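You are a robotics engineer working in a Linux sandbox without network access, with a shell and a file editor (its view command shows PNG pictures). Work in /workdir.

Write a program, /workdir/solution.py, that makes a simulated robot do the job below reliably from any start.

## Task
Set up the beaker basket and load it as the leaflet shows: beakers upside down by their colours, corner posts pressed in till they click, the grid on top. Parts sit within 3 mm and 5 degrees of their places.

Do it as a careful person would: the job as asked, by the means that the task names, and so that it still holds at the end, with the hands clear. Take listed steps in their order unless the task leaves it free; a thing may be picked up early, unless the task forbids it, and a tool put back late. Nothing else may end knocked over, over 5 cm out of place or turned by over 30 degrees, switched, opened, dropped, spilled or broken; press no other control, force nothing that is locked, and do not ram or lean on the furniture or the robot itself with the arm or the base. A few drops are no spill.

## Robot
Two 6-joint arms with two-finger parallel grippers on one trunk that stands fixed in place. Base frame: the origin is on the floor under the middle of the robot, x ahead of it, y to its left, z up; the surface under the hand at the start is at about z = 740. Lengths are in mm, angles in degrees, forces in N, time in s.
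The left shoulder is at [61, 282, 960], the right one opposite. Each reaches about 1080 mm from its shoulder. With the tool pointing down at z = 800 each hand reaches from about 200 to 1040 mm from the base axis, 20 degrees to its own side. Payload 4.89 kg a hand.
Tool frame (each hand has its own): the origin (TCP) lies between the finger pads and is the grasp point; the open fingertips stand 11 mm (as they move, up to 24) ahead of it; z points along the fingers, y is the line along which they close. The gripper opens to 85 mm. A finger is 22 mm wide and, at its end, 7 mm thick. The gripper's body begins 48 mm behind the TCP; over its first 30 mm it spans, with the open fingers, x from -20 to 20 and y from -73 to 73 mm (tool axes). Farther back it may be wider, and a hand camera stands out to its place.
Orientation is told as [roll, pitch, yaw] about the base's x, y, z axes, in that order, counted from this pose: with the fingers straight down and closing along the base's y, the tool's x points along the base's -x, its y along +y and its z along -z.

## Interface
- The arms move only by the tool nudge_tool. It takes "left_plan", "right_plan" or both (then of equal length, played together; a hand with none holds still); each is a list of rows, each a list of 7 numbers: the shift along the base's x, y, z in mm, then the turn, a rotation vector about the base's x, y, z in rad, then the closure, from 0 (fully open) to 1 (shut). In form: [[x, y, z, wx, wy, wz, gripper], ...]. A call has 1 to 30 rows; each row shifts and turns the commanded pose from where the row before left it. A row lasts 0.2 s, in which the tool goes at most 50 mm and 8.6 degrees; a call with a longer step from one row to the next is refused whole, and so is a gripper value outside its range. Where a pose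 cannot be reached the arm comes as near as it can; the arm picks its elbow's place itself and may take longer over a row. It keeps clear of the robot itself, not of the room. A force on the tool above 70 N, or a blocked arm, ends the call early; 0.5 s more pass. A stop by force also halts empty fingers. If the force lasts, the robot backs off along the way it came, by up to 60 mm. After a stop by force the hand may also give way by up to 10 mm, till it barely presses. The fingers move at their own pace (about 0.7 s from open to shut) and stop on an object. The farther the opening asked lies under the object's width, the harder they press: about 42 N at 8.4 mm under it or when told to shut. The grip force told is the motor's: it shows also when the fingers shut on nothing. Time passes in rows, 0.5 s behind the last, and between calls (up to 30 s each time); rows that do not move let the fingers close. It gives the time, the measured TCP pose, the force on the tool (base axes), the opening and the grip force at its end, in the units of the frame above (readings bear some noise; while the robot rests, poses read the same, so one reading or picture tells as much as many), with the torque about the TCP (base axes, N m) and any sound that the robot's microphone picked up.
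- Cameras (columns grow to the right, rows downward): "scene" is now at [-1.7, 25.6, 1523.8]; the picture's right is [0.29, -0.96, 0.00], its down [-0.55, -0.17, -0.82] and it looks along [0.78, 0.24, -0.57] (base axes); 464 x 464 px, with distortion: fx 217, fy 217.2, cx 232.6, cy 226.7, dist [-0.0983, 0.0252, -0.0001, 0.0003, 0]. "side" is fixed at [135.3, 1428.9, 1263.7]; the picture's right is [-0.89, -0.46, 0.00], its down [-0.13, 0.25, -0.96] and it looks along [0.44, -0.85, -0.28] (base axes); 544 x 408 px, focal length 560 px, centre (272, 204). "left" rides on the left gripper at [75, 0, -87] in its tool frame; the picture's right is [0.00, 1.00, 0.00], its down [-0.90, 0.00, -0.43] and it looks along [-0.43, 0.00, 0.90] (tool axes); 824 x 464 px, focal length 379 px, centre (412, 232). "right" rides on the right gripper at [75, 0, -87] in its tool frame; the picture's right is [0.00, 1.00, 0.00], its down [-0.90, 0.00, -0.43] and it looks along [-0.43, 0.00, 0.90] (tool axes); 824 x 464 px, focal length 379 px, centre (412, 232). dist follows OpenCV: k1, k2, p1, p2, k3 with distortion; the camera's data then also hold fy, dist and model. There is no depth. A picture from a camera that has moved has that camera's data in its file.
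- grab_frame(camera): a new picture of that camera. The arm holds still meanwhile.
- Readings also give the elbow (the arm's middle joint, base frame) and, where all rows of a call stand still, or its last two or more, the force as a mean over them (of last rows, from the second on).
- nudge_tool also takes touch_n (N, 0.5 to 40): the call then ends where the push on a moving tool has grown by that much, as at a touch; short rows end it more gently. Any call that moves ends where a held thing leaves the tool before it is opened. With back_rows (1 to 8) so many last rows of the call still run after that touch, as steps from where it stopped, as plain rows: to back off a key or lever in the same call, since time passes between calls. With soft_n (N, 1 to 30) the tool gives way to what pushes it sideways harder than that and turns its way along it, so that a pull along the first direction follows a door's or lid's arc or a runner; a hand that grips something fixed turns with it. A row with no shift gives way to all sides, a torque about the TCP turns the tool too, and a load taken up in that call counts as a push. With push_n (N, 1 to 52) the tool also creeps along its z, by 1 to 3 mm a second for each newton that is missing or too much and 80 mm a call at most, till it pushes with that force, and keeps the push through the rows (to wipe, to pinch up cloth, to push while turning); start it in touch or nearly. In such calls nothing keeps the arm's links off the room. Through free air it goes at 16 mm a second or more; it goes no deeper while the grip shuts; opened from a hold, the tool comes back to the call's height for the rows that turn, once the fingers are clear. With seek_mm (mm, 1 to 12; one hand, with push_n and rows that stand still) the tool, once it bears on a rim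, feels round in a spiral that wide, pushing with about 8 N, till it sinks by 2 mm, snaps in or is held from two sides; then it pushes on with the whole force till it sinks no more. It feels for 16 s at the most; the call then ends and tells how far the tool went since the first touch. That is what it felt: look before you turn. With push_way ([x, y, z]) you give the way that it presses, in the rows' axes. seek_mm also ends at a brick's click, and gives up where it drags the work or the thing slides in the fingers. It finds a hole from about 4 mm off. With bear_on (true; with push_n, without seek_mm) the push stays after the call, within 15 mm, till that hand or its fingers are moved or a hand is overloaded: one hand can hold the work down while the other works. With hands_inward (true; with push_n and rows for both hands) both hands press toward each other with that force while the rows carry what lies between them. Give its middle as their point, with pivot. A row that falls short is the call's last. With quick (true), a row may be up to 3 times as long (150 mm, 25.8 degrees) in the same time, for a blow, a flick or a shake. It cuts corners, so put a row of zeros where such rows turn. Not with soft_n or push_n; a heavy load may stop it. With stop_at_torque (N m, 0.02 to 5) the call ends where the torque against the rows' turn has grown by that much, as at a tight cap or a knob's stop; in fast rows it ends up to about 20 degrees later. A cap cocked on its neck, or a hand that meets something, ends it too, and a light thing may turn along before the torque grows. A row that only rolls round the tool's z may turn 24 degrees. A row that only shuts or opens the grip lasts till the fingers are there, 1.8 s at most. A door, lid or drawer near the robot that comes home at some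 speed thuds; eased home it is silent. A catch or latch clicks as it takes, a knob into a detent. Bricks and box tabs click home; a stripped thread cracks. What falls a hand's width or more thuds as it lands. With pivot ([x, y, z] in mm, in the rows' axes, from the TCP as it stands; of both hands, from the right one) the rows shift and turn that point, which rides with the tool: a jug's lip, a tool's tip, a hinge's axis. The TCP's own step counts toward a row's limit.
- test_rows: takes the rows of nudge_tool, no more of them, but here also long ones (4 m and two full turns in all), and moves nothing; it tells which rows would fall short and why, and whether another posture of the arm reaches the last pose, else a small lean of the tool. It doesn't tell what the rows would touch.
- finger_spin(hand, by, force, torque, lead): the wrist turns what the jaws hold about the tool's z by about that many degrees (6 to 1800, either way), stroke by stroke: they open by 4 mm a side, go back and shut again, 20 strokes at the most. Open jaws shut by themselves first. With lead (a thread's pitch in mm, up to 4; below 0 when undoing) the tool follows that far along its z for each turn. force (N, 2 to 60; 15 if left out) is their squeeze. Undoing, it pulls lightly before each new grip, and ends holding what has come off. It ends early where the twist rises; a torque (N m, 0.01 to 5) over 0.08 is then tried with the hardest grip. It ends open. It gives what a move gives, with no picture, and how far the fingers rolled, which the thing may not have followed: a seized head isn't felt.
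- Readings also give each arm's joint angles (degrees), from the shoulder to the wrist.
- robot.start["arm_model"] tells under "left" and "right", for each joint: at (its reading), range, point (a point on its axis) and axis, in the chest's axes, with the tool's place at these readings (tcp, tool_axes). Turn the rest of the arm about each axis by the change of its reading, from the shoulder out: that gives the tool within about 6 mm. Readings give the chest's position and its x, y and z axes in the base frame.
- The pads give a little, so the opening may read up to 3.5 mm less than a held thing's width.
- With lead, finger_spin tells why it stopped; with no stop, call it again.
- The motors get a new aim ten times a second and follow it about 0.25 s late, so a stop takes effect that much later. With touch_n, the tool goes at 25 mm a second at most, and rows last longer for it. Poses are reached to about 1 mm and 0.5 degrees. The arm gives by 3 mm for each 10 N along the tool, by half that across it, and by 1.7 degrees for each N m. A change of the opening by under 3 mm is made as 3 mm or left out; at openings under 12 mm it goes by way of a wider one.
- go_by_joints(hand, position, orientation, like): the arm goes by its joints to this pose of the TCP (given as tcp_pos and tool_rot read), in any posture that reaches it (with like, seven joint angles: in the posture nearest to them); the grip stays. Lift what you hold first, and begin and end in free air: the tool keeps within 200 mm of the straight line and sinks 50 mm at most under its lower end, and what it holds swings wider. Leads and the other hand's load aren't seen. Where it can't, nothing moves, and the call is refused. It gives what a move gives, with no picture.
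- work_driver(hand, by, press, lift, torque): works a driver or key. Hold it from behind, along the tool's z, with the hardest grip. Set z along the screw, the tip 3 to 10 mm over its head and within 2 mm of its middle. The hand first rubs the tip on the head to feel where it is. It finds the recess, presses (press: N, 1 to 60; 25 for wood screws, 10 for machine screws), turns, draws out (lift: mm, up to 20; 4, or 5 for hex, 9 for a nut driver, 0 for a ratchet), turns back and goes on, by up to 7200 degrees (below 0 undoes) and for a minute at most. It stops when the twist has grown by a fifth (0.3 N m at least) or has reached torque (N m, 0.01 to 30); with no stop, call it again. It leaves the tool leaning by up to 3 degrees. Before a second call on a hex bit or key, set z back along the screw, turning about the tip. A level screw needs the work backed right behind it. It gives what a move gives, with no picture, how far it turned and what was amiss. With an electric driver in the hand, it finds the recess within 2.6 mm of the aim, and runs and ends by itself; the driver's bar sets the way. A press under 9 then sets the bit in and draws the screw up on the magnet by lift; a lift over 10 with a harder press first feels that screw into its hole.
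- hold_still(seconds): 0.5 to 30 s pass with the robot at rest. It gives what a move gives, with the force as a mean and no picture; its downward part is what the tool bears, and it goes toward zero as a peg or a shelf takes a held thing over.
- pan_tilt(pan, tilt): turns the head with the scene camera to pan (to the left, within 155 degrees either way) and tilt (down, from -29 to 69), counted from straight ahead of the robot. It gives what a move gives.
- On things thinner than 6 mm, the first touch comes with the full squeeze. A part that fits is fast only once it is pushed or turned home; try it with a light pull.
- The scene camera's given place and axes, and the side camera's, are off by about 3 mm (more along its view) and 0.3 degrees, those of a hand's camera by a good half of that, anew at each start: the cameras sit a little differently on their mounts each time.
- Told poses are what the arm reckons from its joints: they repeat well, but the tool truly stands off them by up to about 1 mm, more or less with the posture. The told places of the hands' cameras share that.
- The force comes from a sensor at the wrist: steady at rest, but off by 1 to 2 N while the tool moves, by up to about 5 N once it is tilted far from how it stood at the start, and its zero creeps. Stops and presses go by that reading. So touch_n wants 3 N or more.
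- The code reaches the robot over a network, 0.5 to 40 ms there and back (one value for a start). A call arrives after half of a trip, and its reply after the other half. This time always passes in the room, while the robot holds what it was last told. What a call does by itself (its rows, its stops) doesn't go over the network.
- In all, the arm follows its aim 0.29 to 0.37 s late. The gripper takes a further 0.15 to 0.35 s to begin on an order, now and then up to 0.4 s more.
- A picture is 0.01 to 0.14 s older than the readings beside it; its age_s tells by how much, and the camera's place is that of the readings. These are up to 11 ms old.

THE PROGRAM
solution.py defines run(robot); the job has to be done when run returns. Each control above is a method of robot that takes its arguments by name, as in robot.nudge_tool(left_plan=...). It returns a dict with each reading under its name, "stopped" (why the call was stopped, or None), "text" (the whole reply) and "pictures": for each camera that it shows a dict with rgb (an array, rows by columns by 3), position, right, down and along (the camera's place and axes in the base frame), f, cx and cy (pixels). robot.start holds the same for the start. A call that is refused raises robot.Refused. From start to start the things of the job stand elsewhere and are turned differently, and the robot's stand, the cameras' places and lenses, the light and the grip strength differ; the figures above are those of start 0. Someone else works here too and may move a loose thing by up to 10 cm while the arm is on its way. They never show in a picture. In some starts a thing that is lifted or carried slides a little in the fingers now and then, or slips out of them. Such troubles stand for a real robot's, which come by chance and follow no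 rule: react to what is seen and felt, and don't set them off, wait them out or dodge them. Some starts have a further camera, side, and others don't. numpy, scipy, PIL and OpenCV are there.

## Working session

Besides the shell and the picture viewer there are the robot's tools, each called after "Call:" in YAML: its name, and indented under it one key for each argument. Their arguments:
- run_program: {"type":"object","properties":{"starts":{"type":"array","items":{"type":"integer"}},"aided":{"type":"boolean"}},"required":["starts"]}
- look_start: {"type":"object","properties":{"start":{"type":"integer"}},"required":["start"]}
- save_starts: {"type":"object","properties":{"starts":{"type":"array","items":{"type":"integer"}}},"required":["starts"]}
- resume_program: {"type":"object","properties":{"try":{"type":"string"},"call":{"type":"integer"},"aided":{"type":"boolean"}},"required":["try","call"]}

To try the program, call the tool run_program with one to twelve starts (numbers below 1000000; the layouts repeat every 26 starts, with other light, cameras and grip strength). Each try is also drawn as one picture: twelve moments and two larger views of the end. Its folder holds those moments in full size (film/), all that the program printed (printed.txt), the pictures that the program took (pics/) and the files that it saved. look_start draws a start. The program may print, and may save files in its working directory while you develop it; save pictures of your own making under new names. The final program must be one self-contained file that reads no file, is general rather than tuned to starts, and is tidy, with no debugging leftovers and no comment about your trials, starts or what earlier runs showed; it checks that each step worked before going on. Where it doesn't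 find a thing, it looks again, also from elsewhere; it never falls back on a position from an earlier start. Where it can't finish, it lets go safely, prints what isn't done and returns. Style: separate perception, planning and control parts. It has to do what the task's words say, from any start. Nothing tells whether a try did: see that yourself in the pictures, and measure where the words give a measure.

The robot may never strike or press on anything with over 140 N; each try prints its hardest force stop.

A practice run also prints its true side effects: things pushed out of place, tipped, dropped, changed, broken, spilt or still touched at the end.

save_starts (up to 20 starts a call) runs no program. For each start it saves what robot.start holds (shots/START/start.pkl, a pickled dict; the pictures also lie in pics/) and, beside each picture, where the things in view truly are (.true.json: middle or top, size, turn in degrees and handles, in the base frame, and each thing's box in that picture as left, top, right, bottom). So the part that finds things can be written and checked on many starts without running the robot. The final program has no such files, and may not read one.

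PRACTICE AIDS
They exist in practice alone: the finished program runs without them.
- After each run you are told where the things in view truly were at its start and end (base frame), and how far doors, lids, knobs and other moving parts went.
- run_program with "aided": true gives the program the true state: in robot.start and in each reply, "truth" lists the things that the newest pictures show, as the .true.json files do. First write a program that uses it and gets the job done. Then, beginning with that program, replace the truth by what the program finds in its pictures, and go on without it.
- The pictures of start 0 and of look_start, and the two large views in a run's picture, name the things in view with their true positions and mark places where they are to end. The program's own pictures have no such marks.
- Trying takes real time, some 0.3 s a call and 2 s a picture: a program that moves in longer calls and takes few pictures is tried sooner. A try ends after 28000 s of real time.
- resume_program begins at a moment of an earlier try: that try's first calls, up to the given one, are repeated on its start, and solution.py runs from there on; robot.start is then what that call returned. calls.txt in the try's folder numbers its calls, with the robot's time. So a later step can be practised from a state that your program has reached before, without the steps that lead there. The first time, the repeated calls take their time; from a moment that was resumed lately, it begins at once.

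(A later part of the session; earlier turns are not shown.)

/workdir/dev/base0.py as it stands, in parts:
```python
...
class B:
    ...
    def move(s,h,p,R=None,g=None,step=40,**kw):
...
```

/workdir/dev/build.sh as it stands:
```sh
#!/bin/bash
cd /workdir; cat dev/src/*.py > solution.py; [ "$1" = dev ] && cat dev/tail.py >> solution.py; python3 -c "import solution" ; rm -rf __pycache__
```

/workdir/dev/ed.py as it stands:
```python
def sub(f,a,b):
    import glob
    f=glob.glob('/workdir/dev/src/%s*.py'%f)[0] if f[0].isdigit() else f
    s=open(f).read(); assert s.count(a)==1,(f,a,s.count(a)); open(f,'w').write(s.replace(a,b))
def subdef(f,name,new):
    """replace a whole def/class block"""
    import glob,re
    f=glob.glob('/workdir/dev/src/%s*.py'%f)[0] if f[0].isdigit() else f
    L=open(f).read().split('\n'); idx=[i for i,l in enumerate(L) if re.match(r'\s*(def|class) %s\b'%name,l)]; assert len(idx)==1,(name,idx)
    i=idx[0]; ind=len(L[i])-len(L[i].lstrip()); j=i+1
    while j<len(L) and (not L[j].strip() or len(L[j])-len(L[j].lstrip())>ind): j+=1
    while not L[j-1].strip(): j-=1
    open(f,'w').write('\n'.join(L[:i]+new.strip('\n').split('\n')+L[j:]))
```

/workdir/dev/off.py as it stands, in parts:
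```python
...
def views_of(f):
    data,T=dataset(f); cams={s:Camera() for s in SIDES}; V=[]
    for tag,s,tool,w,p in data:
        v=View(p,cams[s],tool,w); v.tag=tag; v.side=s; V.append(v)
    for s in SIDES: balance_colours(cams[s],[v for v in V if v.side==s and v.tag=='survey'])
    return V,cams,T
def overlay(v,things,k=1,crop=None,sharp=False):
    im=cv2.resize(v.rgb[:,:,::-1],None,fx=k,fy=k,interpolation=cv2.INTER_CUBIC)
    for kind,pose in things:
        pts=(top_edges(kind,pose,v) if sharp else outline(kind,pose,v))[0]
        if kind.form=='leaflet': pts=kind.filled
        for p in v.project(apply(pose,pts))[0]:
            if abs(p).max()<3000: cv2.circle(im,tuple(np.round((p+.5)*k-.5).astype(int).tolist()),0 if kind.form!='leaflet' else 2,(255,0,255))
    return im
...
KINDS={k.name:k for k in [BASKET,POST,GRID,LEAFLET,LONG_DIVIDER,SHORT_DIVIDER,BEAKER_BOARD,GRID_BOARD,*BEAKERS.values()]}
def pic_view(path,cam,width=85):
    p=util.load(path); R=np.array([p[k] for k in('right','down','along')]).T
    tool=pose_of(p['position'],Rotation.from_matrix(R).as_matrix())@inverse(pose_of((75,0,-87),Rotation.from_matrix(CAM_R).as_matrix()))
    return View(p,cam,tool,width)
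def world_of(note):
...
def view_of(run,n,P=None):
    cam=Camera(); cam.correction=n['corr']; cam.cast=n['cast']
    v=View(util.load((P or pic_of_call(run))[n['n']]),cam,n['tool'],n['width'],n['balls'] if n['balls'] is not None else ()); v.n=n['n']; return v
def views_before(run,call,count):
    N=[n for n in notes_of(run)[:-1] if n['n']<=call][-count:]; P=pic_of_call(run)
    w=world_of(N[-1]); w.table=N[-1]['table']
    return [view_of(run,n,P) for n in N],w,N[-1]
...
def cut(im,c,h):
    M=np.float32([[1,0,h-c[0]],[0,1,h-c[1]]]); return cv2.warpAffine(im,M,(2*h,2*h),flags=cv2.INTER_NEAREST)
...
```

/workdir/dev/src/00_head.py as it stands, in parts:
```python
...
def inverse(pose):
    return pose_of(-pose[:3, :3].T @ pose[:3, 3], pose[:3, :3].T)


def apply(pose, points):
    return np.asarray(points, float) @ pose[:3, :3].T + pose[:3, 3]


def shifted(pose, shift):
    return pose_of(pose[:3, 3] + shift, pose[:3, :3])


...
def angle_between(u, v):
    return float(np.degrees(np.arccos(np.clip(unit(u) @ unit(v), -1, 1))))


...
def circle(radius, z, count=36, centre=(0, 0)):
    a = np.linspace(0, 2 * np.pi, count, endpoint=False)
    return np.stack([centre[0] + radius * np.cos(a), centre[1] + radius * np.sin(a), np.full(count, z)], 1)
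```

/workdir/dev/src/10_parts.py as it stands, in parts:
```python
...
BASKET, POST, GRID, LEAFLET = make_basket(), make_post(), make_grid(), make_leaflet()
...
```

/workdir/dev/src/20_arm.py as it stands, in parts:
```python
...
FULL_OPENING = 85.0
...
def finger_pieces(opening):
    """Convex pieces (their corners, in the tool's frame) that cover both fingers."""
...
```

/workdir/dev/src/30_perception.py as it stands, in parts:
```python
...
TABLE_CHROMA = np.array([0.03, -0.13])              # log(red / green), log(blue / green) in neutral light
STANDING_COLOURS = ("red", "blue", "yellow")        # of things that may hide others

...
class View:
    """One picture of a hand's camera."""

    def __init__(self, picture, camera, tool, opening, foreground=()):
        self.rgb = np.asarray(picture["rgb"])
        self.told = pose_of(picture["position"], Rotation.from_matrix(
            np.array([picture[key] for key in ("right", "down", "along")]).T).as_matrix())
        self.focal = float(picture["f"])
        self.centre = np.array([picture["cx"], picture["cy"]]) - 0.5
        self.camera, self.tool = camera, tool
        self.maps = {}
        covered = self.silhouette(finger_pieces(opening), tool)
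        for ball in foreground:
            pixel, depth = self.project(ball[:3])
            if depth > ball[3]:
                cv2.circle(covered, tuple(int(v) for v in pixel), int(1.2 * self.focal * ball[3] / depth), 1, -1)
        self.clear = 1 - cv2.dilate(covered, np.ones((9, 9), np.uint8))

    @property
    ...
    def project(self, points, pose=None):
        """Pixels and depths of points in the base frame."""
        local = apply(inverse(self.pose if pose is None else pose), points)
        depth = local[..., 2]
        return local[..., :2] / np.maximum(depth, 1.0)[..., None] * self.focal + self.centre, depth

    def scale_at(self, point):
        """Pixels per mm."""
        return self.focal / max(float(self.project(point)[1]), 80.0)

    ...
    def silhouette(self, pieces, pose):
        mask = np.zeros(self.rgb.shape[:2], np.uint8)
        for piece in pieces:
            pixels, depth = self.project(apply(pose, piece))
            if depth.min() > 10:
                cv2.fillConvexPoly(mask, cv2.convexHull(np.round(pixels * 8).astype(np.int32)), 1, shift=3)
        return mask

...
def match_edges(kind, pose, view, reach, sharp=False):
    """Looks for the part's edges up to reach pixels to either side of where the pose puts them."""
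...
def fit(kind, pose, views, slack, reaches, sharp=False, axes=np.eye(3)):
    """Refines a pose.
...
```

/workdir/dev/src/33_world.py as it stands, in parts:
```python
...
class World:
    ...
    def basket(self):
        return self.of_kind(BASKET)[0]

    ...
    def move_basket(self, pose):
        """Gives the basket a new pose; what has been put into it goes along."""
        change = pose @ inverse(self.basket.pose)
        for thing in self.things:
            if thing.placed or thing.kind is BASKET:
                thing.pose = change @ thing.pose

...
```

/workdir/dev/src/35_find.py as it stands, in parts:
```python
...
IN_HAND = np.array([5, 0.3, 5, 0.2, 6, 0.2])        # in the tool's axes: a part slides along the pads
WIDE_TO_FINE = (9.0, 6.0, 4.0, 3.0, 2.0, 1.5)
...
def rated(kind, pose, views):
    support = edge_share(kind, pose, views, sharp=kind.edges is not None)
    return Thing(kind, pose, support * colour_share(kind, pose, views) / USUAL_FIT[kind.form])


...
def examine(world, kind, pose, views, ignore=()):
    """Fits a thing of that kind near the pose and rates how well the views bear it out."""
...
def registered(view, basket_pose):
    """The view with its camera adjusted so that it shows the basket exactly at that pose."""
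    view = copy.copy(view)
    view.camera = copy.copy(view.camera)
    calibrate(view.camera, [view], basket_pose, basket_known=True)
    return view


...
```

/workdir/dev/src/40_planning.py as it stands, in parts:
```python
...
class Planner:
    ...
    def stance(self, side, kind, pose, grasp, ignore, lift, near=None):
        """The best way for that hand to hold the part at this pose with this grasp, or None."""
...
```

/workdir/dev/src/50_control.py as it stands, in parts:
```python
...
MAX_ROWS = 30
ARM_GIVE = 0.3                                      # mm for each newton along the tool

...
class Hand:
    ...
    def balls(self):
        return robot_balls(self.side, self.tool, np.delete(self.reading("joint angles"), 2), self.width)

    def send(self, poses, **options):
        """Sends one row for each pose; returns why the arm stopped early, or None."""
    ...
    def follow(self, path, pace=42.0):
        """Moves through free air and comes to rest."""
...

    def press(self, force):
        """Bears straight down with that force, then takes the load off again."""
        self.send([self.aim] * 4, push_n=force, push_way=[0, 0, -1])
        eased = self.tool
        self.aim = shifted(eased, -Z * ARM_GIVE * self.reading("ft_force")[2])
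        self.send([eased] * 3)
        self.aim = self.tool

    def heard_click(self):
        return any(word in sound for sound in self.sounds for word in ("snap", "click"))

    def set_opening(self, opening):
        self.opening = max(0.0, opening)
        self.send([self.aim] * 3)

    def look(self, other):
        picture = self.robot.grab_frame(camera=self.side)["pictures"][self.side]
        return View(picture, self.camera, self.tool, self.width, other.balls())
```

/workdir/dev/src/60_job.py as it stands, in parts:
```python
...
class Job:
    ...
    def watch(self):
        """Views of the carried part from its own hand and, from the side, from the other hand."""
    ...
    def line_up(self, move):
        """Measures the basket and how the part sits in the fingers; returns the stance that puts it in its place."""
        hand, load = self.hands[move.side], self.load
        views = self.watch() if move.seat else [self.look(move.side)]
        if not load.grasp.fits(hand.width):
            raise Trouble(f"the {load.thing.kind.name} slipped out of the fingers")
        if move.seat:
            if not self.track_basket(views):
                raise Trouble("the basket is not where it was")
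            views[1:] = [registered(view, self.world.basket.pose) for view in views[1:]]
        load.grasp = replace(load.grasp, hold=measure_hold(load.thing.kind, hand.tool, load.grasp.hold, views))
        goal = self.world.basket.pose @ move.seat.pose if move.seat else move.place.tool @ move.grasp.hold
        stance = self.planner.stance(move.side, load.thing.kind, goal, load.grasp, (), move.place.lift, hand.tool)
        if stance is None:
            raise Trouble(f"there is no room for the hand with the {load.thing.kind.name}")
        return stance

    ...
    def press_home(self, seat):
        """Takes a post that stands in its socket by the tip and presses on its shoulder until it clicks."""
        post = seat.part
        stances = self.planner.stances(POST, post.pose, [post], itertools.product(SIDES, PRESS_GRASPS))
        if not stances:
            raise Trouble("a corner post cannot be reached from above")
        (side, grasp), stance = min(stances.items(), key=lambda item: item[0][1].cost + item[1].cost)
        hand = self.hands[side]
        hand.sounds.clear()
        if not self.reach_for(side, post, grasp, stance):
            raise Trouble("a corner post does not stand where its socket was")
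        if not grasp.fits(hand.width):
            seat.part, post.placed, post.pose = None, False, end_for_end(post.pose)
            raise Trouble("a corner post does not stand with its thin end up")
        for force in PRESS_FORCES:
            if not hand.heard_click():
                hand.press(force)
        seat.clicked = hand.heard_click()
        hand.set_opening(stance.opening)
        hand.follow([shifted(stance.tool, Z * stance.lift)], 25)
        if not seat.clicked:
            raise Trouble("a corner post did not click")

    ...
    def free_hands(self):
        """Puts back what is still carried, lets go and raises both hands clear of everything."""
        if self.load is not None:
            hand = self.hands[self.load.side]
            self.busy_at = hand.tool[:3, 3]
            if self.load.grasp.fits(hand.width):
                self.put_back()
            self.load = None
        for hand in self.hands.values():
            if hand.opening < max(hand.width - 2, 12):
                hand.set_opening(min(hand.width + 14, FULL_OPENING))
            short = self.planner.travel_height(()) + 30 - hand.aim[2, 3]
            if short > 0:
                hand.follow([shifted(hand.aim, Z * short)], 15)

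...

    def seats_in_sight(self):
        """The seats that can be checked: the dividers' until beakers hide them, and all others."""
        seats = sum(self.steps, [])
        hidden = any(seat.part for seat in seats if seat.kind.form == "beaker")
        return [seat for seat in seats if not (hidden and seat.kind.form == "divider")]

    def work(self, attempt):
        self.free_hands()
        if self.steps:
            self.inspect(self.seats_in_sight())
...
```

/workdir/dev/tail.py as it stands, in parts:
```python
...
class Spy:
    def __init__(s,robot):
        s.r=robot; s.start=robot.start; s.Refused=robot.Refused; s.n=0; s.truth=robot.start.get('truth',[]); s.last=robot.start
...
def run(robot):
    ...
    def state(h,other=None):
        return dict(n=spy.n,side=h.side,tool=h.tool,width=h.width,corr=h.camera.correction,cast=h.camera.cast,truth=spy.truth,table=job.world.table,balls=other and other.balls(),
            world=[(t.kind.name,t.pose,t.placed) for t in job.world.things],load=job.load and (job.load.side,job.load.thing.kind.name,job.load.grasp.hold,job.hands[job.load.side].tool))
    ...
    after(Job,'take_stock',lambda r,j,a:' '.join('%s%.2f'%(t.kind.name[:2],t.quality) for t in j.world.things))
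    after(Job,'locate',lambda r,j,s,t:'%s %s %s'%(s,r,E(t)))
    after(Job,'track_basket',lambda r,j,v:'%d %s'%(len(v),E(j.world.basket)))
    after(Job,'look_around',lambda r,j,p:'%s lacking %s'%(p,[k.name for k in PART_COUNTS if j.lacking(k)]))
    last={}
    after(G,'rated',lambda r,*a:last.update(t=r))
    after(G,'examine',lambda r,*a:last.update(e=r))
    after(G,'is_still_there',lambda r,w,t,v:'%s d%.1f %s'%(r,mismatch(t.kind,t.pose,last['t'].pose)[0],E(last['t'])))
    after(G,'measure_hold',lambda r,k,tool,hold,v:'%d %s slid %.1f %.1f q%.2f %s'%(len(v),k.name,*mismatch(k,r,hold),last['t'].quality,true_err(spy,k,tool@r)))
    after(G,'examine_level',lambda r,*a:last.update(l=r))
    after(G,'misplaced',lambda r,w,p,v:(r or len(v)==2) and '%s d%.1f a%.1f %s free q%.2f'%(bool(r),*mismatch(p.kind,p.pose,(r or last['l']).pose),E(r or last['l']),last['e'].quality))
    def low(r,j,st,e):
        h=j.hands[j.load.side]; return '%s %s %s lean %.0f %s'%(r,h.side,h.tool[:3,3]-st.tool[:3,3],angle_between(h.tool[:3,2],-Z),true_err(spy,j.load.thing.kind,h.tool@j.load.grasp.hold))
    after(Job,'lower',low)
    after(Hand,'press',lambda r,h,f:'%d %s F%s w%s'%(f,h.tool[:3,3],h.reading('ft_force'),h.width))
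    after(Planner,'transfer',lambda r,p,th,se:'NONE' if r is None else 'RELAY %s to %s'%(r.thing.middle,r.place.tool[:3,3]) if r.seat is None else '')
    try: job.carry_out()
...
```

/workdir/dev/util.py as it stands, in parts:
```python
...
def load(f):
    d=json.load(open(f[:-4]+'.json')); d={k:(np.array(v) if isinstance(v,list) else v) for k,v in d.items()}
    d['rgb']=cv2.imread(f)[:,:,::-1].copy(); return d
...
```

View /tmp/a.png

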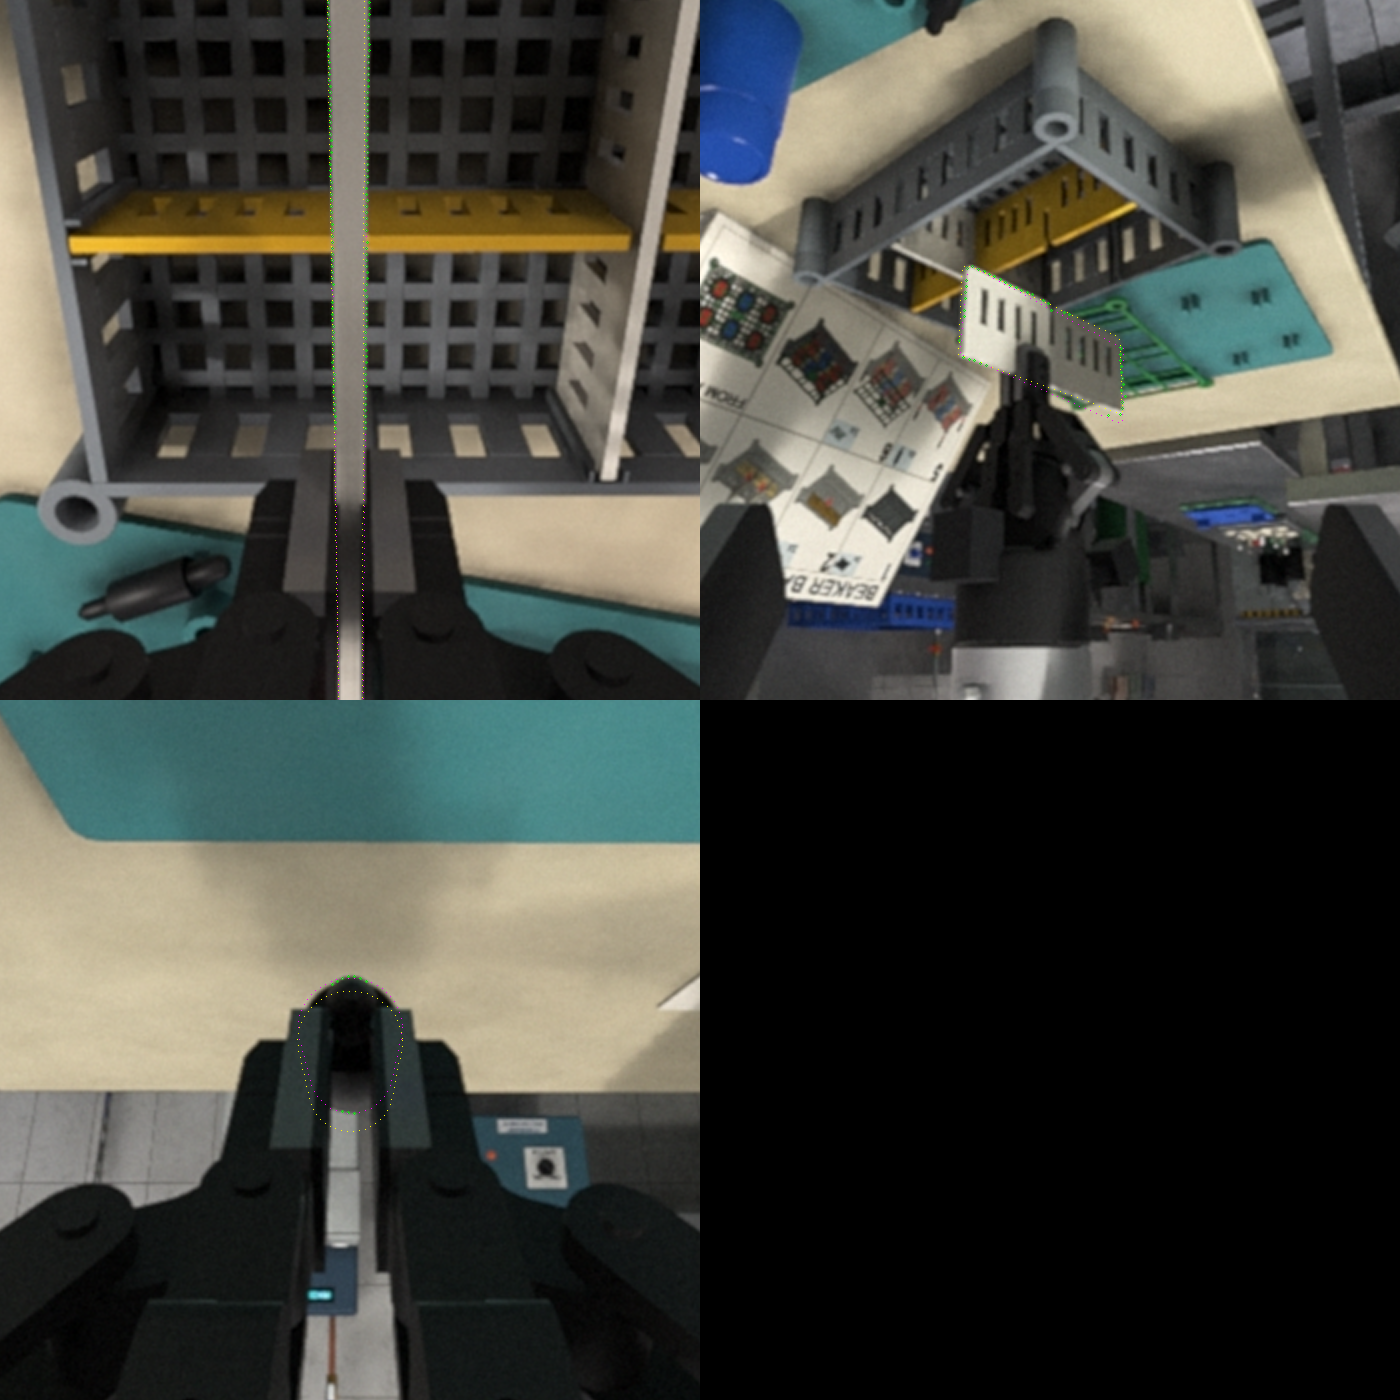

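```bash
cd /workdir && python3 - <<'EOF'
exec(open('/workdir/dev/ed.py').read())
sub('30','STANDING_COLOURS = ("red", "blue", "yellow")        # of things that may hide others','STANDING_COLOURS = ("red", "blue", "yellow", "green")     # of things that may hide others')
EOF
cat > dev/t_hold.py <<'EOF'
exec(open('/workdir/dev/off.py').read())
def terr(n,kind,pose):
    name={'beaker':'juice beaker','basket':'beaker basket'}.get(kind.form,kind.name)
    c=apply(pose,{'basket':(0,0,32),'grid':(0,0,13.5)}.get(kind.form,kind.middle))
    t=min([t for t in n['truth'] if t['name']==name],key=lambda t:np.linalg.norm(t['centre']-c))
    return t['centre']-c, t['tilt']-angle_between(pose[:3,2],Z)
out=[]
for arg in sys.argv[1:]:
    r,last=arg.split(':'); run='/workdir/runs/'+r
    for l in open(run+'/printed.txt'):
        p=l.split()
        if len(p)>3 and p[1]=='measure_hold' and p[2]=='2' and int(p[0])<int(last):
            V,w,n=views_before(run,int(p[0]),2); V=V[::-1]
            side,kn,hold,tool=n['load']; kind=KINDS[kn]
            b=examine(w,BASKET,w.basket.pose,V,[w.basket]); w.move_basket(b.pose); R=registered(V[1],w.basket.pose)
            eb=terr(n,BASKET,b.pose)[0]; res=[]
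            for pose in (tool@hold,)+tuple(fit(kind,tool@hold,vs,IN_HAND,(12.0,)+WIDE_TO_FINE,axes=tool[:3,:3]) for vs in ([V[0],R],[R],[V[1]])):
                e,t=terr(n,kind,pose); res+=[np.hypot(*(e-eb)[:2]),e[2],abs(t)]
            print(r[-2:],p[0],kind.form.ljust(7),'bq%.2f'%b.quality,' | '.join('%.1f %4.1f %.1f'%tuple(res[i:i+3]) for i in (0,3,6,9)),'q %.2f %.2f'%(rated(kind,tool@hold,[R]).quality,rated(kind,pose,[V[1]]).quality),'view %.0f'%angle_between(np.abs((V[1].pose[:3,3]-tool[:3,3])@tool[:3,:3]),Y),flush=True)
EOF
export OMP_NUM_THREADS=1; python3 dev/t_hold.py 012_start52:999 011_start61:530 > /tmp/h1 & python3 dev/t_hold.py 012_start53:999 011_start52:340 > /tmp/h2; wait; cat /tmp/h1 /tmp/h2 | sort -k3,3 -s
```

```text
52 136 beaker  bq1.15 0.2 -0.8 0.2 | 0.2  0.5 0.3 | 0.5 -0.3 0.4 | 0.5 -0.1 0.4 q 1.05 1.08 view 33
52 158 beaker  bq1.09 0.5 -0.7 0.3 | 0.2  0.3 0.1 | 0.5  0.0 0.1 | 0.5 -0.3 0.1 q 1.07 1.04 view 36
52 180 beaker  bq1.10 0.7 -0.6 0.3 | 0.3  0.6 1.0 | 0.1 -0.2 0.2 | 0.1  0.1 0.2 q 0.97 0.94 view 36
52 202 beaker  bq1.10 0.8 -0.9 0.1 | 0.3  0.5 0.5 | 1.1  0.2 0.2 | 0.9  0.2 0.2 q 1.07 1.06 view 38
52 224 beaker  bq1.04 1.0 -1.5 0.0 | 0.2  0.1 1.5 | 0.2  0.5 0.1 | 0.2 -0.2 0.3 q 1.03 1.06 view 52
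52 246 beaker  bq1.07 1.0 -0.9 0.1 | 0.9 -0.2 0.1 | 1.1 -0.0 0.4 | 1.1 -0.2 0.5 q 1.05 1.04 view 14
61 136 beaker  bq0.96 1.2 -0.9 0.1 | 1.1  0.3 0.2 | 1.0 -0.1 0.1 | 1.1  0.5 0.2 q 1.00 1.02 view 33
61 158 beaker  bq0.95 1.3 -0.5 0.8 | 0.9  0.5 0.2 | 1.2 -0.3 0.8 | 1.0 -0.4 0.7 q 1.07 1.07 view 38
61 180 beaker  bq1.13 1.4 -1.0 0.1 | 1.0  0.4 0.3 | 1.3 -0.4 0.3 | 1.3 -0.1 0.3 q 0.95 0.93 view 34
61 202 beaker  bq1.08 0.7 -0.6 0.6 | 0.2  0.1 0.3 | 0.3 -0.6 0.6 | 0.2 -1.0 0.6 q 1.08 1.09 view 36
61 224 beaker  bq0.90 1.3 -0.7 0.2 | 1.0  1.0 1.3 | 0.9  0.1 1.0 | 1.3  0.9 0.4 q 1.04 1.04 view 52
61 246 beaker  bq1.10 1.7  0.3 0.1 | 0.5  1.0 0.7 | 0.7  0.1 0.4 | 0.9 -0.1 0.3 q 1.06 1.05 view 23
53 142 beaker  bq1.00 0.5 -0.7 0.4 | 0.1 -0.7 0.1 | 0.3 -1.0 1.7 | 0.5 -1.5 1.6 q 0.95 0.96 view 39
53 164 beaker  bq1.05 1.1 -0.6 0.2 | 0.8 -0.1 0.1 | 0.8 -0.4 0.8 | 1.1 -0.8 0.5 q 0.89 0.83 view 23
53 186 beaker  bq1.03 1.0 -0.4 0.3 | 0.4  0.7 1.0 | 0.4  0.1 0.3 | 0.4  0.1 0.3 q 0.96 0.99 view 24
53 220 beaker  bq1.07 0.6 -0.5 0.2 | 0.7  0.4 0.9 | 0.7 -0.6 0.2 | 0.7 -0.9 0.3 q 0.93 0.93 view 21
53 242 beaker  bq1.11 0.3 -0.7 0.2 | 0.6 -0.9 0.2 | 0.4 -0.2 0.1 | 0.4 -0.1 0.2 q 1.07 1.07 view 32
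53 264 beaker  bq1.09 0.6  0.6 0.9 | 0.3  0.0 0.7 | 0.2  0.0 0.7 | 0.2 -0.4 0.7 q 0.98 0.94 view 29
52 142 beaker  bq1.16 0.7 -0.9 0.1 | 0.6  1.5 0.7 | 0.7  0.4 0.1 | 0.7  0.8 0.1 q 1.05 1.05 view 33
52 164 beaker  bq1.09 0.5 -0.7 0.2 | 0.5  1.6 0.6 | 0.4  0.3 0.5 | 0.6  0.6 0.4 q 1.05 1.04 view 36
52 186 beaker  bq1.10 0.3 -0.5 0.8 | 0.3 -0.1 0.5 | 0.4 -0.0 0.8 | 0.5  0.6 0.7 q 0.96 0.96 view 35
52 208 beaker  bq1.09 0.4 -0.4 0.1 | 0.4  1.2 1.1 | 0.7  0.2 0.1 | 0.3  0.4 0.1 q 1.09 1.06 view 37
52 230 beaker  bq1.01 0.4 -9.5 0.8 | 1.0  0.6 0.9 | 0.3 -0.4 0.6 | 0.5  0.1 0.6 q 0.47 1.06 view 52
52 252 beaker  bq1.04 1.7 -0.8 0.3 | 1.5  0.4 1.2 | 0.9 -0.7 0.9 | 0.7 -0.9 1.4 q 1.04 1.04 view 72
52 58 divider bq1.17 0.5  0.0 0.2 | 0.5 -0.4 0.2 | 0.6 -0.2 0.2 | 0.3 -0.6 0.2 q 1.18 1.17 view 45
52 86 divider bq0.93 0.7 -2.1 2.9 | 0.1 -0.0 0.2 | 0.3  0.2 0.2 | 0.3  0.1 0.1 q 0.49 1.17 view 36
52 108 divider bq0.79 0.9 -0.5 0.2 | 0.9 -0.4 0.4 | 0.9 -0.3 0.4 | 0.9 -0.6 0.4 q 1.19 1.17 view 35
61 58 divider bq1.18 2.2 -0.9 0.2 | 0.8 -0.4 0.2 | 0.5 -0.5 0.2 | 0.4  0.1 0.4 q 1.03 1.14 view 40
61 86 divider bq0.89 1.1  0.2 0.1 | 1.3  0.5 0.2 | 1.1  0.4 0.2 | 1.1  1.2 0.3 q 1.21 1.21 view 40
61 108 divider bq0.84 0.6 -0.2 0.3 | 1.1 -0.0 0.4 | 1.0 -0.1 0.4 | 1.0  0.7 0.4 q 1.23 1.25 view 37
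53 57 divider bq1.01 0.7  0.0 0.0 | 1.2  0.5 0.4 | 1.2  0.4 0.4 | 0.9  1.4 0.3 q 1.11 1.08 view 33
53 86 divider bq0.80 0.8  0.3 0.4 | 0.3 -3.3 3.2 | 0.4  0.5 0.4 | 1.2  1.1 0.3 q 1.00 1.06 view 46
53 108 divider bq0.78 0.3  0.2 0.0 | 2.4 -3.1 3.1 | 2.8  0.4 0.8 | 2.6  0.7 0.7 q 0.88 1.04 view 49
53 114 divider bq0.82 2.6 -3.8 2.9 | 1.7 -3.2 2.4 | 1.3  0.5 0.2 | 1.5  0.9 0.1 q 0.72 0.92 view 54
52 58 divider bq1.16 1.1  0.4 0.2 | 0.6  0.4 0.3 | 0.7  0.5 0.2 | 0.7  0.3 0.2 q 1.18 1.14 view 45
52 86 divider bq0.92 1.0 -0.3 0.4 | 1.3 -0.4 0.5 | 1.2 -0.4 0.4 | 1.2 -0.1 0.4 q 1.17 1.17 view 36
52 114 divider bq0.80 1.1 -2.8 3.9 | 0.7  0.2 0.1 | 0.6  0.1 0.1 | 0.6  0.2 0.1 q 0.40 1.16 view 35
52 470 grid    bq0.99 0.6  0.6 0.1 | 0.6  0.1 0.4 | 0.5  0.1 0.4 | 1.2 -0.1 0.3 q 1.13 1.13 view 52
53 502 grid    bq0.95 0.5 -0.5 0.1 | 0.7 -0.1 0.6 | 1.0 -1.3 0.2 | 0.6 -0.4 0.4 q 0.87 0.89 view 53
52 275 post    bq1.24 0.3 -0.3 0.3 | 0.4 -0.4 1.0 | 0.2 -1.1 0.6 | 0.2 -0.6 0.7 q 0.91 0.87 view 33
52 308 post    bq1.21 1.5  0.2 0.1 | 0.8  0.0 0.8 | 0.9  0.9 0.5 | 0.8  0.7 0.7 q 0.72 1.01 view 32
52 340 post    bq1.09 0.2 -0.5 0.1 | 0.9 -0.8 1.1 | 0.6 -0.5 0.4 | 0.7 -0.4 0.2 q 0.44 0.43 view 33
52 405 post    bq0.99 1.2 -0.1 0.1 | 1.0 -0.5 1.4 | 1.2 -0.4 0.7 | 1.2 -0.5 0.9 q 1.29 1.26 view 42
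61 275 post    bq0.97 1.3  1.5 0.8 | 1.2  1.0 0.1 | 1.4 -0.2 0.8 | 1.7  0.3 0.7 q 0.88 0.94 view 33
61 303 post    bq1.02 1.2  1.9 3.8 | 2.4 -2.2 1.1 | 0.6 -1.8 2.5 | 0.9 -1.4 2.9 q 0.00 0.00 view 45
61 354 post    bq0.95 1.2  1.3 0.0 | 0.8  0.6 0.2 | 0.7  0.4 0.4 | 0.8  1.2 0.5 q 1.19 1.18 view 38
61 429 post    bq1.15 1.4  0.8 0.2 | 1.7  0.2 1.3 | 1.2  0.2 0.1 | 0.6  1.3 0.3 q 1.06 1.05 view 33
61 498 post    bq0.90 1.3 -0.1 0.2 | 0.5 -1.0 5.2 | 0.6 -0.9 0.4 | 0.6  0.1 0.4 q 1.28 1.34 view 37
53 292 post    bq0.96 0.7 -0.2 0.0 | 2.1 -0.1 4.1 | 0.3 -0.6 0.3 | 0.3 -0.9 0.4 q 0.19 0.27 view 58
53 358 post    bq0.97 1.1 -0.4 0.2 | 1.0 -0.7 1.8 | 0.9 -0.9 1.3 | 1.1 -1.0 1.3 q 1.05 1.02 view 46
53 391 post    bq0.90 0.8 -0.1 0.3 | 3.0 -0.1 7.3 | 0.7 -0.9 1.7 | 0.7 -0.8 1.6 q 0.55 0.71 view 36
53 455 post    bq1.17 0.4 -0.3 0.1 | 1.6 -0.2 1.5 | 1.0 -0.4 0.2 | 0.7 -0.5 0.2 q 0.33 0.31 view 33
52 281 post    bq1.25 0.6 -0.4 0.3 | 0.6 -0.7 0.9 | 0.7 -0.8 0.4 | 0.8 -0.2 0.4 q 0.92 0.92 view 33
52 332 post    bq1.22 0.8 -1.3 0.1 | 0.7 -0.2 0.6 | 1.0  0.3 1.2 | 0.8  0.4 1.1 q 0.95 0.89 view 32
```

```bash
cd /workdir && cat > dev/v_spot.py <<'EOF'
exec(open('/workdir/dev/off.py').read())
row=[]
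for arg in sys.argv[1:]:
    r,c=arg.split(':'); run='/workdir/runs/'+r
    V,w,n=views_before(run,int(c),1); v=V[0]
    side,kn,hold,tool=n['load']; kind=KINDS[kn]; k=4 if kind is POST else 2
    p=fit(kind,tool@hold,[v],IN_HAND,(12.0,)+WIDE_TO_FINE,axes=tool[:3,:3])
    im=overlay(v,[(kind,p)],k); im=(255*(im/255)**0.7).astype(np.uint8); im[...,0]=np.where(cv2.resize(v.clear,None,fx=k,fy=k)>0,im[...,0],np.minimum(255,im[...,0].astype(int)+50))
    for q in match_edges(kind,p,v,2.0).targets: cv2.circle(im,tuple(np.round((q+.5)*k-.5).astype(int).tolist()),1,(0,255,0))
    row.append(cut(im,v.project(apply(p,kind.middle))[0]*k,220))
row+=[row[0]*0]*(-len(row)%3)
cv2.imwrite('/tmp/a.png',np.vstack([np.hstack(row[i:i+3]) for i in range(0,len(row),3)]))
EOF
python3 dev/v_spot.py 012_start53:107 012_start52:339 012_start53:291 012_start53:390 012_start53:454 012_start52:404
```

```text
(no output)
```

View /tmp/a.png

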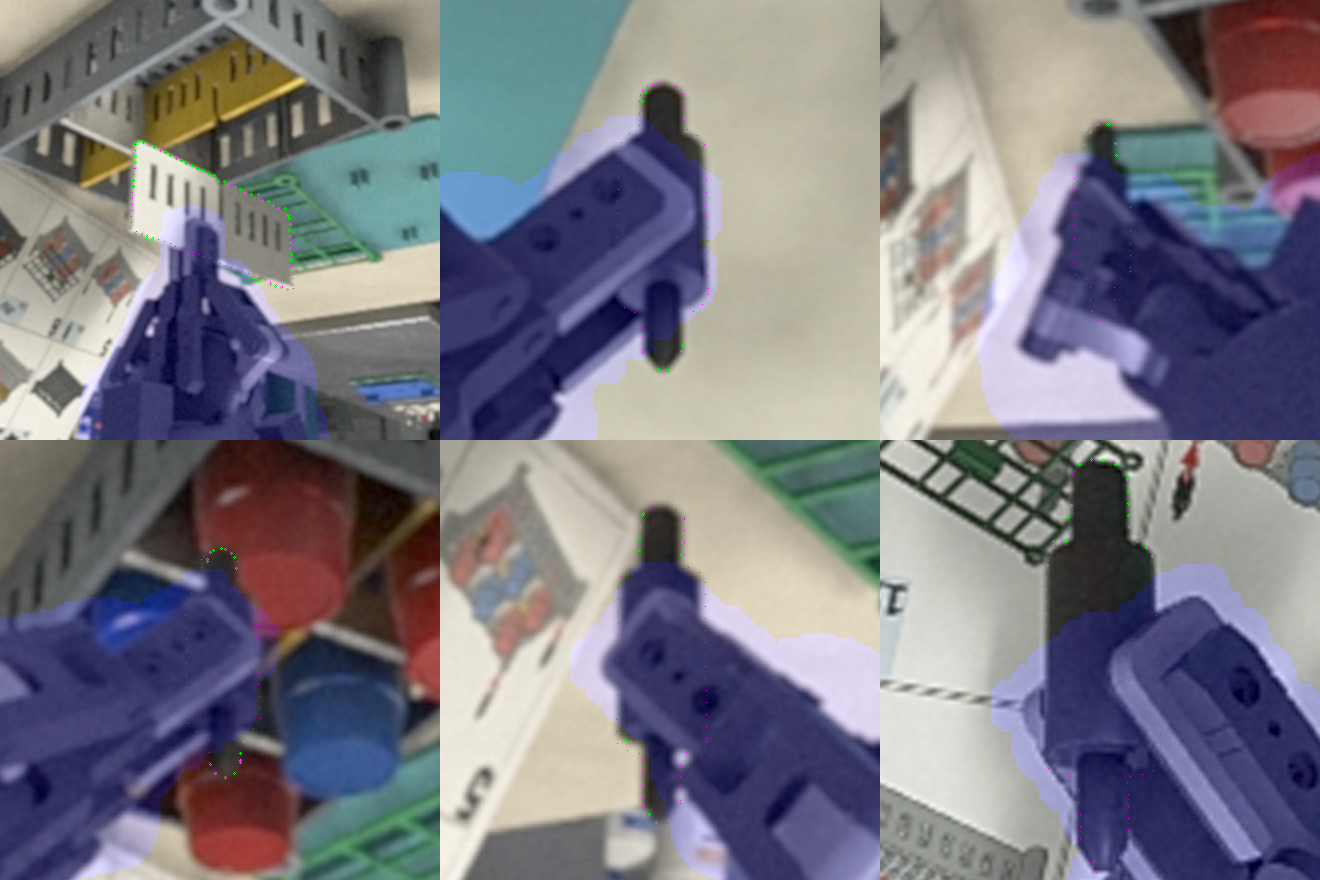

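```bash
cd /workdir && python3 - <<'EOF'
exec(open('/workdir/dev/ed.py').read())
sub('30','''    def __init__(self, picture, camera, tool, opening, foreground=()):
''','''    def __init__(self, picture, camera, grippers, other_arm):
        """grippers are the (tool pose, opening) of both hands; other_arm are balls that cover the other arm."""
''')
sub('30','''        self.camera, self.tool = camera, tool
        self.maps = {}
        covered = self.silhouette(finger_pieces(opening), tool)
        for ball in foreground:
            pixel, depth = self.project(ball[:3])
            if depth > ball[3]:
                cv2.circle(covered, tuple(int(v) for v in pixel), int(1.2 * self.focal * ball[3] / depth), 1, -1)
        self.clear = 1 - cv2.dilate(covered, np.ones((9, 9), np.uint8))
''','''        self.camera = camera
        self.maps = {}
        covered = np.zeros(self.rgb.shape[:2], np.uint8)
        for tool, opening in grippers:
            size = 1 + 2 * round(0.5 + self.scale_at(tool[:3, 3]))
            covered |= cv2.dilate(self.silhouette(finger_pieces(opening), tool), np.ones((size, size), np.uint8))
        for ball in other_arm[other_arm[:, 3] > 12]:
            pixel, depth = self.project(ball[:3])
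            if depth > ball[3]:
                cv2.circle(covered, tuple(int(v) for v in pixel), int(4 + 1.2 * self.focal * ball[3] / depth), 1, -1)
        self.clear = 1 - covered
''')
sub('50','View(picture, self.camera, self.tool, self.width, other.balls())','View(picture, self.camera, [(hand.tool, hand.width) for hand in (self, other)], other.balls())')
subdef('35','measure_hold','''
def measure_hold(kind, tool, hold, view):
    """A carried part's pose in the tool's frame: as it was, unless the view shows that it has slid."""
    before = tool @ hold
    after = fit(kind, before, [view], IN_HAND, (14.0,) + WIDE_TO_FINE, axes=tool[:3, :3])
    old, new = (apply(pose, kind.filled) for pose in (before, after))
    if np.abs(new - old).max() < 1.2 or np.abs(view.project(new)[0] - view.project(old)[0]).max() < 2.0:
        return hold
    borne_out = rated(kind, after, [view]).quality > max(0.3, rated(kind, before, [view]).quality - 0.03)
    return inverse(tool) @ after if borne_out else hold
''')
subdef('50','press','''
    def press(self, force):
        """Bears straight down with that force and eases off again; let_go has to follow."""
        self.send([self.aim] * 4, push_n=force, push_way=[0, 0, -1])
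        self.send([shifted(self.aim, Z * ARM_GIVE * force)] * 3)

    def let_go(self, opening):
        self.set_opening(opening)
        self.aim = self.tool
''')
sub('50','ARM_GIVE = 0.3 ','ARM_GIVE = 0.4 ')
sub('60','''        seat.clicked = hand.heard_click()
        hand.set_opening(stance.opening)
''','''        seat.clicked = hand.heard_click()
        hand.let_go(stance.opening)
''')
sub('60','hand.set_opening(min(hand.width + 14, FULL_OPENING))','hand.let_go(min(hand.width + 14, FULL_OPENING))')
sub('60','''        views = self.watch() if move.seat else [self.look(move.side)]
''','''        views = self.watch()
''')
sub('60','''            views[1:] = [registered(view, self.world.basket.pose) for view in views[1:]]
        load.grasp = replace(load.grasp, hold=measure_hold(load.thing.kind, hand.tool, load.grasp.hold, views))
''','''            views[1:] = [registered(view, self.world.basket.pose) for view in views[1:]]
        for view in views[1:]:
            load.grasp = replace(load.grasp, hold=measure_hold(load.thing.kind, hand.tool, load.grasp.hold, view))
''')
subdef('60','seats_in_sight','''
    def seats_in_sight(self):
        """The seats that can be checked: beakers hide the dividers, and the grid hides everything."""
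        seats = sum(self.steps, [])
        for form in ("beaker", "grid"):
            if any(seat.part for seat in seats if seat.kind.form == form):
                seats = list(itertools.dropwhile(lambda seat: seat.kind.form != form, seats))
        return seats
''')
sub('dev/tail.py',"'%d %s slid %.1f %.1f q%.2f %s'%(len(v),","'%d %s slid %.1f %.1f q%.2f %s'%(2,")
sub('dev/tail.py',"balls=other and other.balls(),","balls=other and other.balls(),other=other and (other.tool,other.width),")
s=open('dev/off.py').read()
s=s.replace("cam,n['tool'],n['width'],n['balls'] if n['balls'] is not None else ()); v.n","cam,[(n['tool'],n['width'])]+([n['other']] if 'other' in n else [(n['load'][3],{'post':18,'divider':4,'grid':12,'beaker':46}[KINDS[n['load'][1]].form])] if n['load'] else []),n['balls']); v.n")
s=s.replace("View(p,cams[s],tool,w)","View(p,cams[s],[(tool,w)],np.zeros((0,4)))").replace("View(p,cam,tool,width)","View(p,cam,[(tool,width)],np.zeros((0,4)))")
open('dev/off.py','w').write(s)
EOF
grep -n "view.tool\|\.tool" dev/src/3*.py; python3 dev/v_spot.py 012_start53:107 012_start52:339 012_start53:291 012_start53:390 012_start53:454 012_start52:404; dev/build.sh dev
```

```text
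(no output)
```

View /tmp/a.png

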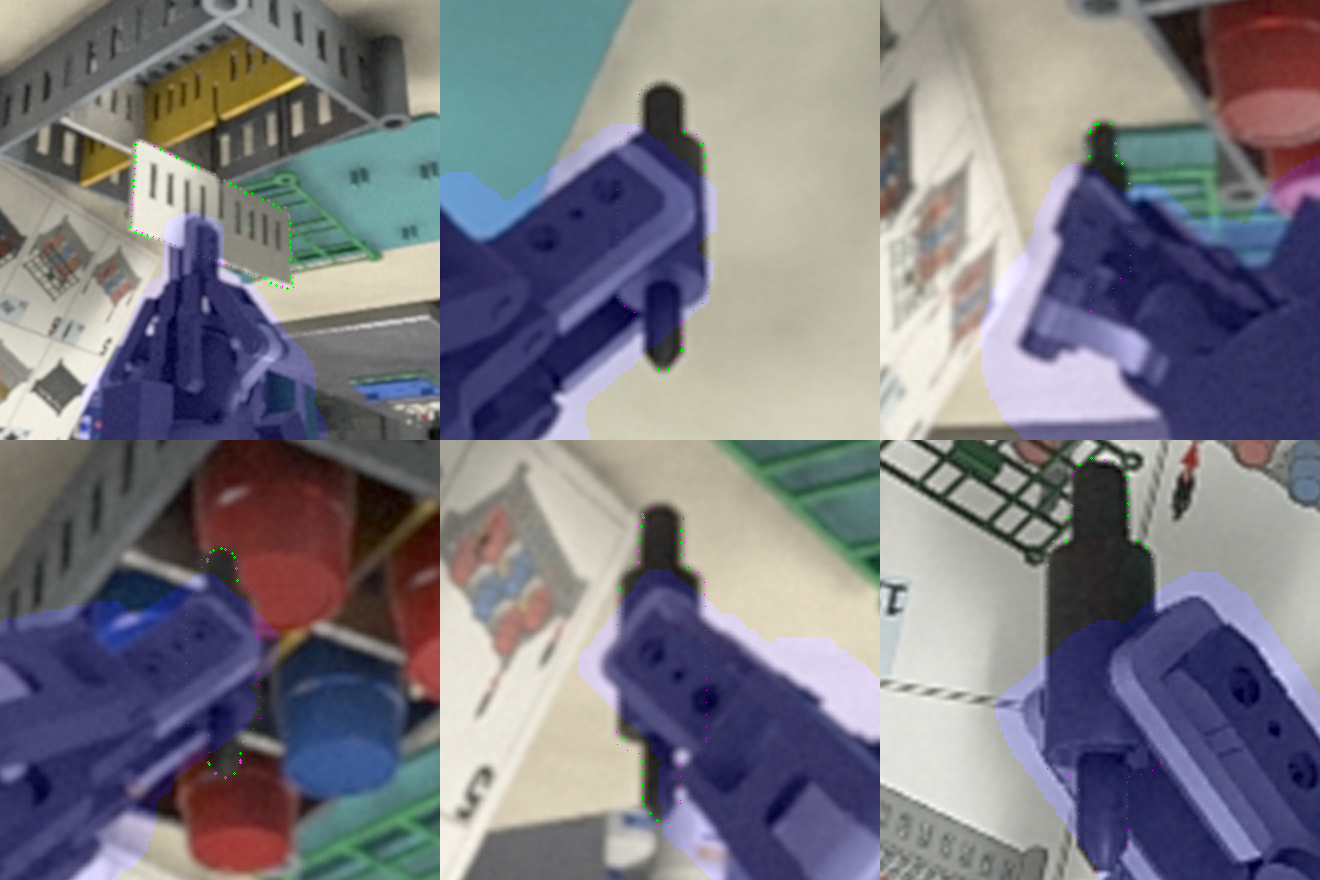

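Call:
run_program:
  starts: [54,55,56,57,58,59,60,61,62,63,64,65]
  aided: true

```text
start 54: the program ran to its end; ended at 1105 s after 478 calls; force stops 0; side effects: none; picture: runs/013_start54/film.png
truly, at the start (base frame, mm): beaker basket middle [835.0, 208.0, 772.0], turned -88.0 degrees; long divider middle [697.0, 524.0, 776.0], turned -93.0 degrees; short divider middle [637.0, 528.0, 776.0], turned -93.0 degrees; short divider middle [631.0, -91.0, 776.0], turned -92.0 degrees; juice beaker middle [883.0, -101.0, 790.0], turned -92.0 degrees; juice beaker middle [759.0, 2.0, 790.0], turned 178.0 degrees; juice beaker middle [787.0, -189.0, 790.0], turned -92.0 degrees; juice beaker middle [960.0, -186.0, 786.0], turned -69.0 degrees; juice beaker middle [791.0, -97.0, 790.0], turned -92.0 degrees; juice beaker middle [904.0, -11.0, 790.0], turned -137.0 degrees; hold-down grid middle [882.0, 594.0, 770.0], turned 8.0 degrees; corner post middle [706.0, 38.0, 757.0], turned 91.0 degrees; corner post middle [710.0, -81.0, 757.0], turned 87.0 degrees; corner post middle [735.0, -150.0, 757.0], turned -61.0 degrees; corner post middle [680.0, -255.0, 750.0], turned 139.0 degrees; beaker basket beaker board middle [766.0, -96.0, 752.0], turned -92.0 degrees
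truly, at the end (base frame, mm): beaker basket middle [835.0, 208.0, 772.0], turned -88.0 degrees; long divider middle [835.0, 207.0, 776.0], turned 92.0 degrees; short divider middle [834.0, 246.0, 776.0], turned -179.0 degrees; short divider middle [836.0, 169.0, 776.0], turned 1.0 degrees; juice beaker middle [799.0, 131.0, 790.0], turned -51.0 degrees; juice beaker middle [873.0, 209.0, 790.0], turned 154.0 degrees; juice beaker middle [871.0, 285.0, 790.0], turned -10.0 degrees; juice beaker middle [795.0, 282.0, 790.0], turned -16.0 degrees; juice beaker middle [797.0, 206.0, 790.0], turned -19.0 degrees; juice beaker middle [875.0, 133.0, 790.0], turned -106.0 degrees; hold-down grid middle [835.0, 208.0, 852.0], turned -89.0 degrees; corner post middle [754.0, 82.0, 822.0], turned 19.0 degrees; corner post middle [917.0, 333.0, 822.0], turned 179.0 degrees; corner post middle [747.0, 328.0, 822.0], turned 49.0 degrees; corner post middle [924.0, 87.0, 822.0], turned 58.0 degrees; beaker basket grid board middle [772.0, 520.0, 752.0], turned -93.0 degrees
                                                                                                                                                                                                                                                                                                                                                                                                                                                                                                                                                                                                                                                                                                                                                                                                                                                                                                                                                                                                                                                                                                                                                                                                                                                                                                                                                                      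                                                                                                                                                                                                                                                                                                                                                                                                                                                                                                                                                                                                                                                                                                                                                                                                                                                                                                                                                                                                                                                                                                                                                                                                                      cpu 222

start 55: the program ran to its end; ended at 4606 s after 2437 calls; force stops 0; side effects: none; picture: runs/013_start55/film.png
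truly, at the start (base frame, mm): beaker basket middle [835.0, 208.0, 772.0], turned -90.0 degrees; long divider middle [695.0, 515.0, 776.0], turned -90.0 degrees; short divider middle [635.0, 515.0, 776.0], turned -90.0 degrees; short divider middle [625.0, -106.0, 776.0], turned -92.0 degrees; juice beaker middle [891.0, -143.0, 790.0], turned -165.0 degrees; juice beaker middle [812.0, -23.0, 790.0], turned 178.0 degrees; juice beaker middle [753.0, -210.0, 790.0], turned -180.0 degrees; juice beaker middle [1090.0, -103.0, 782.0], turned -14.0 degrees; juice beaker middle [785.0, -113.0, 790.0], turned -92.0 degrees; juice beaker middle [900.0, -29.0, 790.0], turned 33.0 degrees; hold-down grid middle [836.0, 515.0, 770.0], turned -90.0 degrees; corner post middle [686.0, 89.0, 749.0], turned -81.0 degrees; corner post middle [721.0, -74.0, 757.0], turned -5.0 degrees; corner post middle [732.0, -126.0, 757.0], turned -29.0 degrees; corner post middle [687.0, -214.0, 783.0], turned -92.0 degrees; beaker basket beaker board middle [760.0, -112.0, 752.0], turned -92.0 degrees
truly, at the end (base frame, mm): beaker basket middle [836.0, 208.0, 772.0], turned -90.0 degrees; long divider middle [836.0, 207.0, 776.0], turned 90.0 degrees; short divider middle [836.0, 246.0, 776.0], turned 180.0 degrees; short divider middle [836.0, 170.0, 776.0], turned 0.0 degrees; juice beaker middle [797.0, 132.0, 790.0], turned -125.0 degrees; juice beaker middle [798.0, 208.0, 790.0], turned 155.0 degrees; juice beaker middle [874.0, 131.0, 790.0], turned 171.0 degrees; juice beaker middle [798.0, 284.0, 790.0], turned -18.0 degrees; juice beaker middle [874.0, 207.0, 790.0], turned -108.0 degrees; juice beaker middle [874.0, 283.0, 790.0], turned 7.0 degrees; hold-down grid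 middle [836.0, 515.0, 770.0], turned -90.0 degrees; corner post middle [920.0, 85.0, 822.0], turned 154.0 degrees; corner post middle [750.0, 85.0, 822.0], turned -56.0 degrees; corner post middle [751.0, 331.0, 822.0], turned -123.0 degrees; corner post middle [687.0, -214.0, 783.0], turned -92.0 degrees; beaker basket grid board middle [770.0, 515.0, 752.0], turned -90.0 degrees
                                                                                                                                                                                                                                                                                                                                                                                                                                                                                                                                                                                                                                                                                                                                                                                                                                                                                                                                                                                                                                                                                                                                                                                                                                                                                                                                                                                                                                                                                                                                                                                                                                                                                                                                                                                                                                                                                                                                                                                                                                                                                               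                                                                                                                                                                                                                                                                                                                                                                                                                                                                                             cpu 860

start 56: the program ran to its end; ended at 2225 s after 832 calls; force stops 0; side effects: none; picture: runs/013_start56/film.png
truly, at the start (base frame, mm): beaker basket middle [812.0, 151.0, 772.0], turned -90.0 degrees; long divider middle [688.0, 455.0, 776.0], turned -91.0 degrees; short divider middle [628.0, 456.0, 776.0], turned -91.0 degrees; short divider middle [630.0, -165.0, 776.0], turned -86.0 degrees; juice beaker middle [881.0, -146.0, 790.0], turned -86.0 degrees; juice beaker middle [771.0, -36.0, 790.0], turned -93.0 degrees; juice beaker middle [810.0, -270.0, 790.0], turned 180.0 degrees; juice beaker middle [926.0, -231.0, 790.0], turned 50.0 degrees; juice beaker middle [789.0, -153.0, 790.0], turned -86.0 degrees; juice beaker middle [874.0, -54.0, 790.0], turned -86.0 degrees; hold-down grid middle [829.0, 454.0, 770.0], turned -91.0 degrees; corner post middle [698.0, -81.0, 757.0], turned -123.0 degrees; corner post middle [688.0, -144.0, 757.0], turned 100.0 degrees; corner post middle [728.0, -174.0, 757.0], turned 28.0 degrees; corner post middle [738.0, -278.0, 757.0], turned 18.0 degrees; beaker basket beaker board middle [764.0, -155.0, 752.0], turned -86.0 degrees
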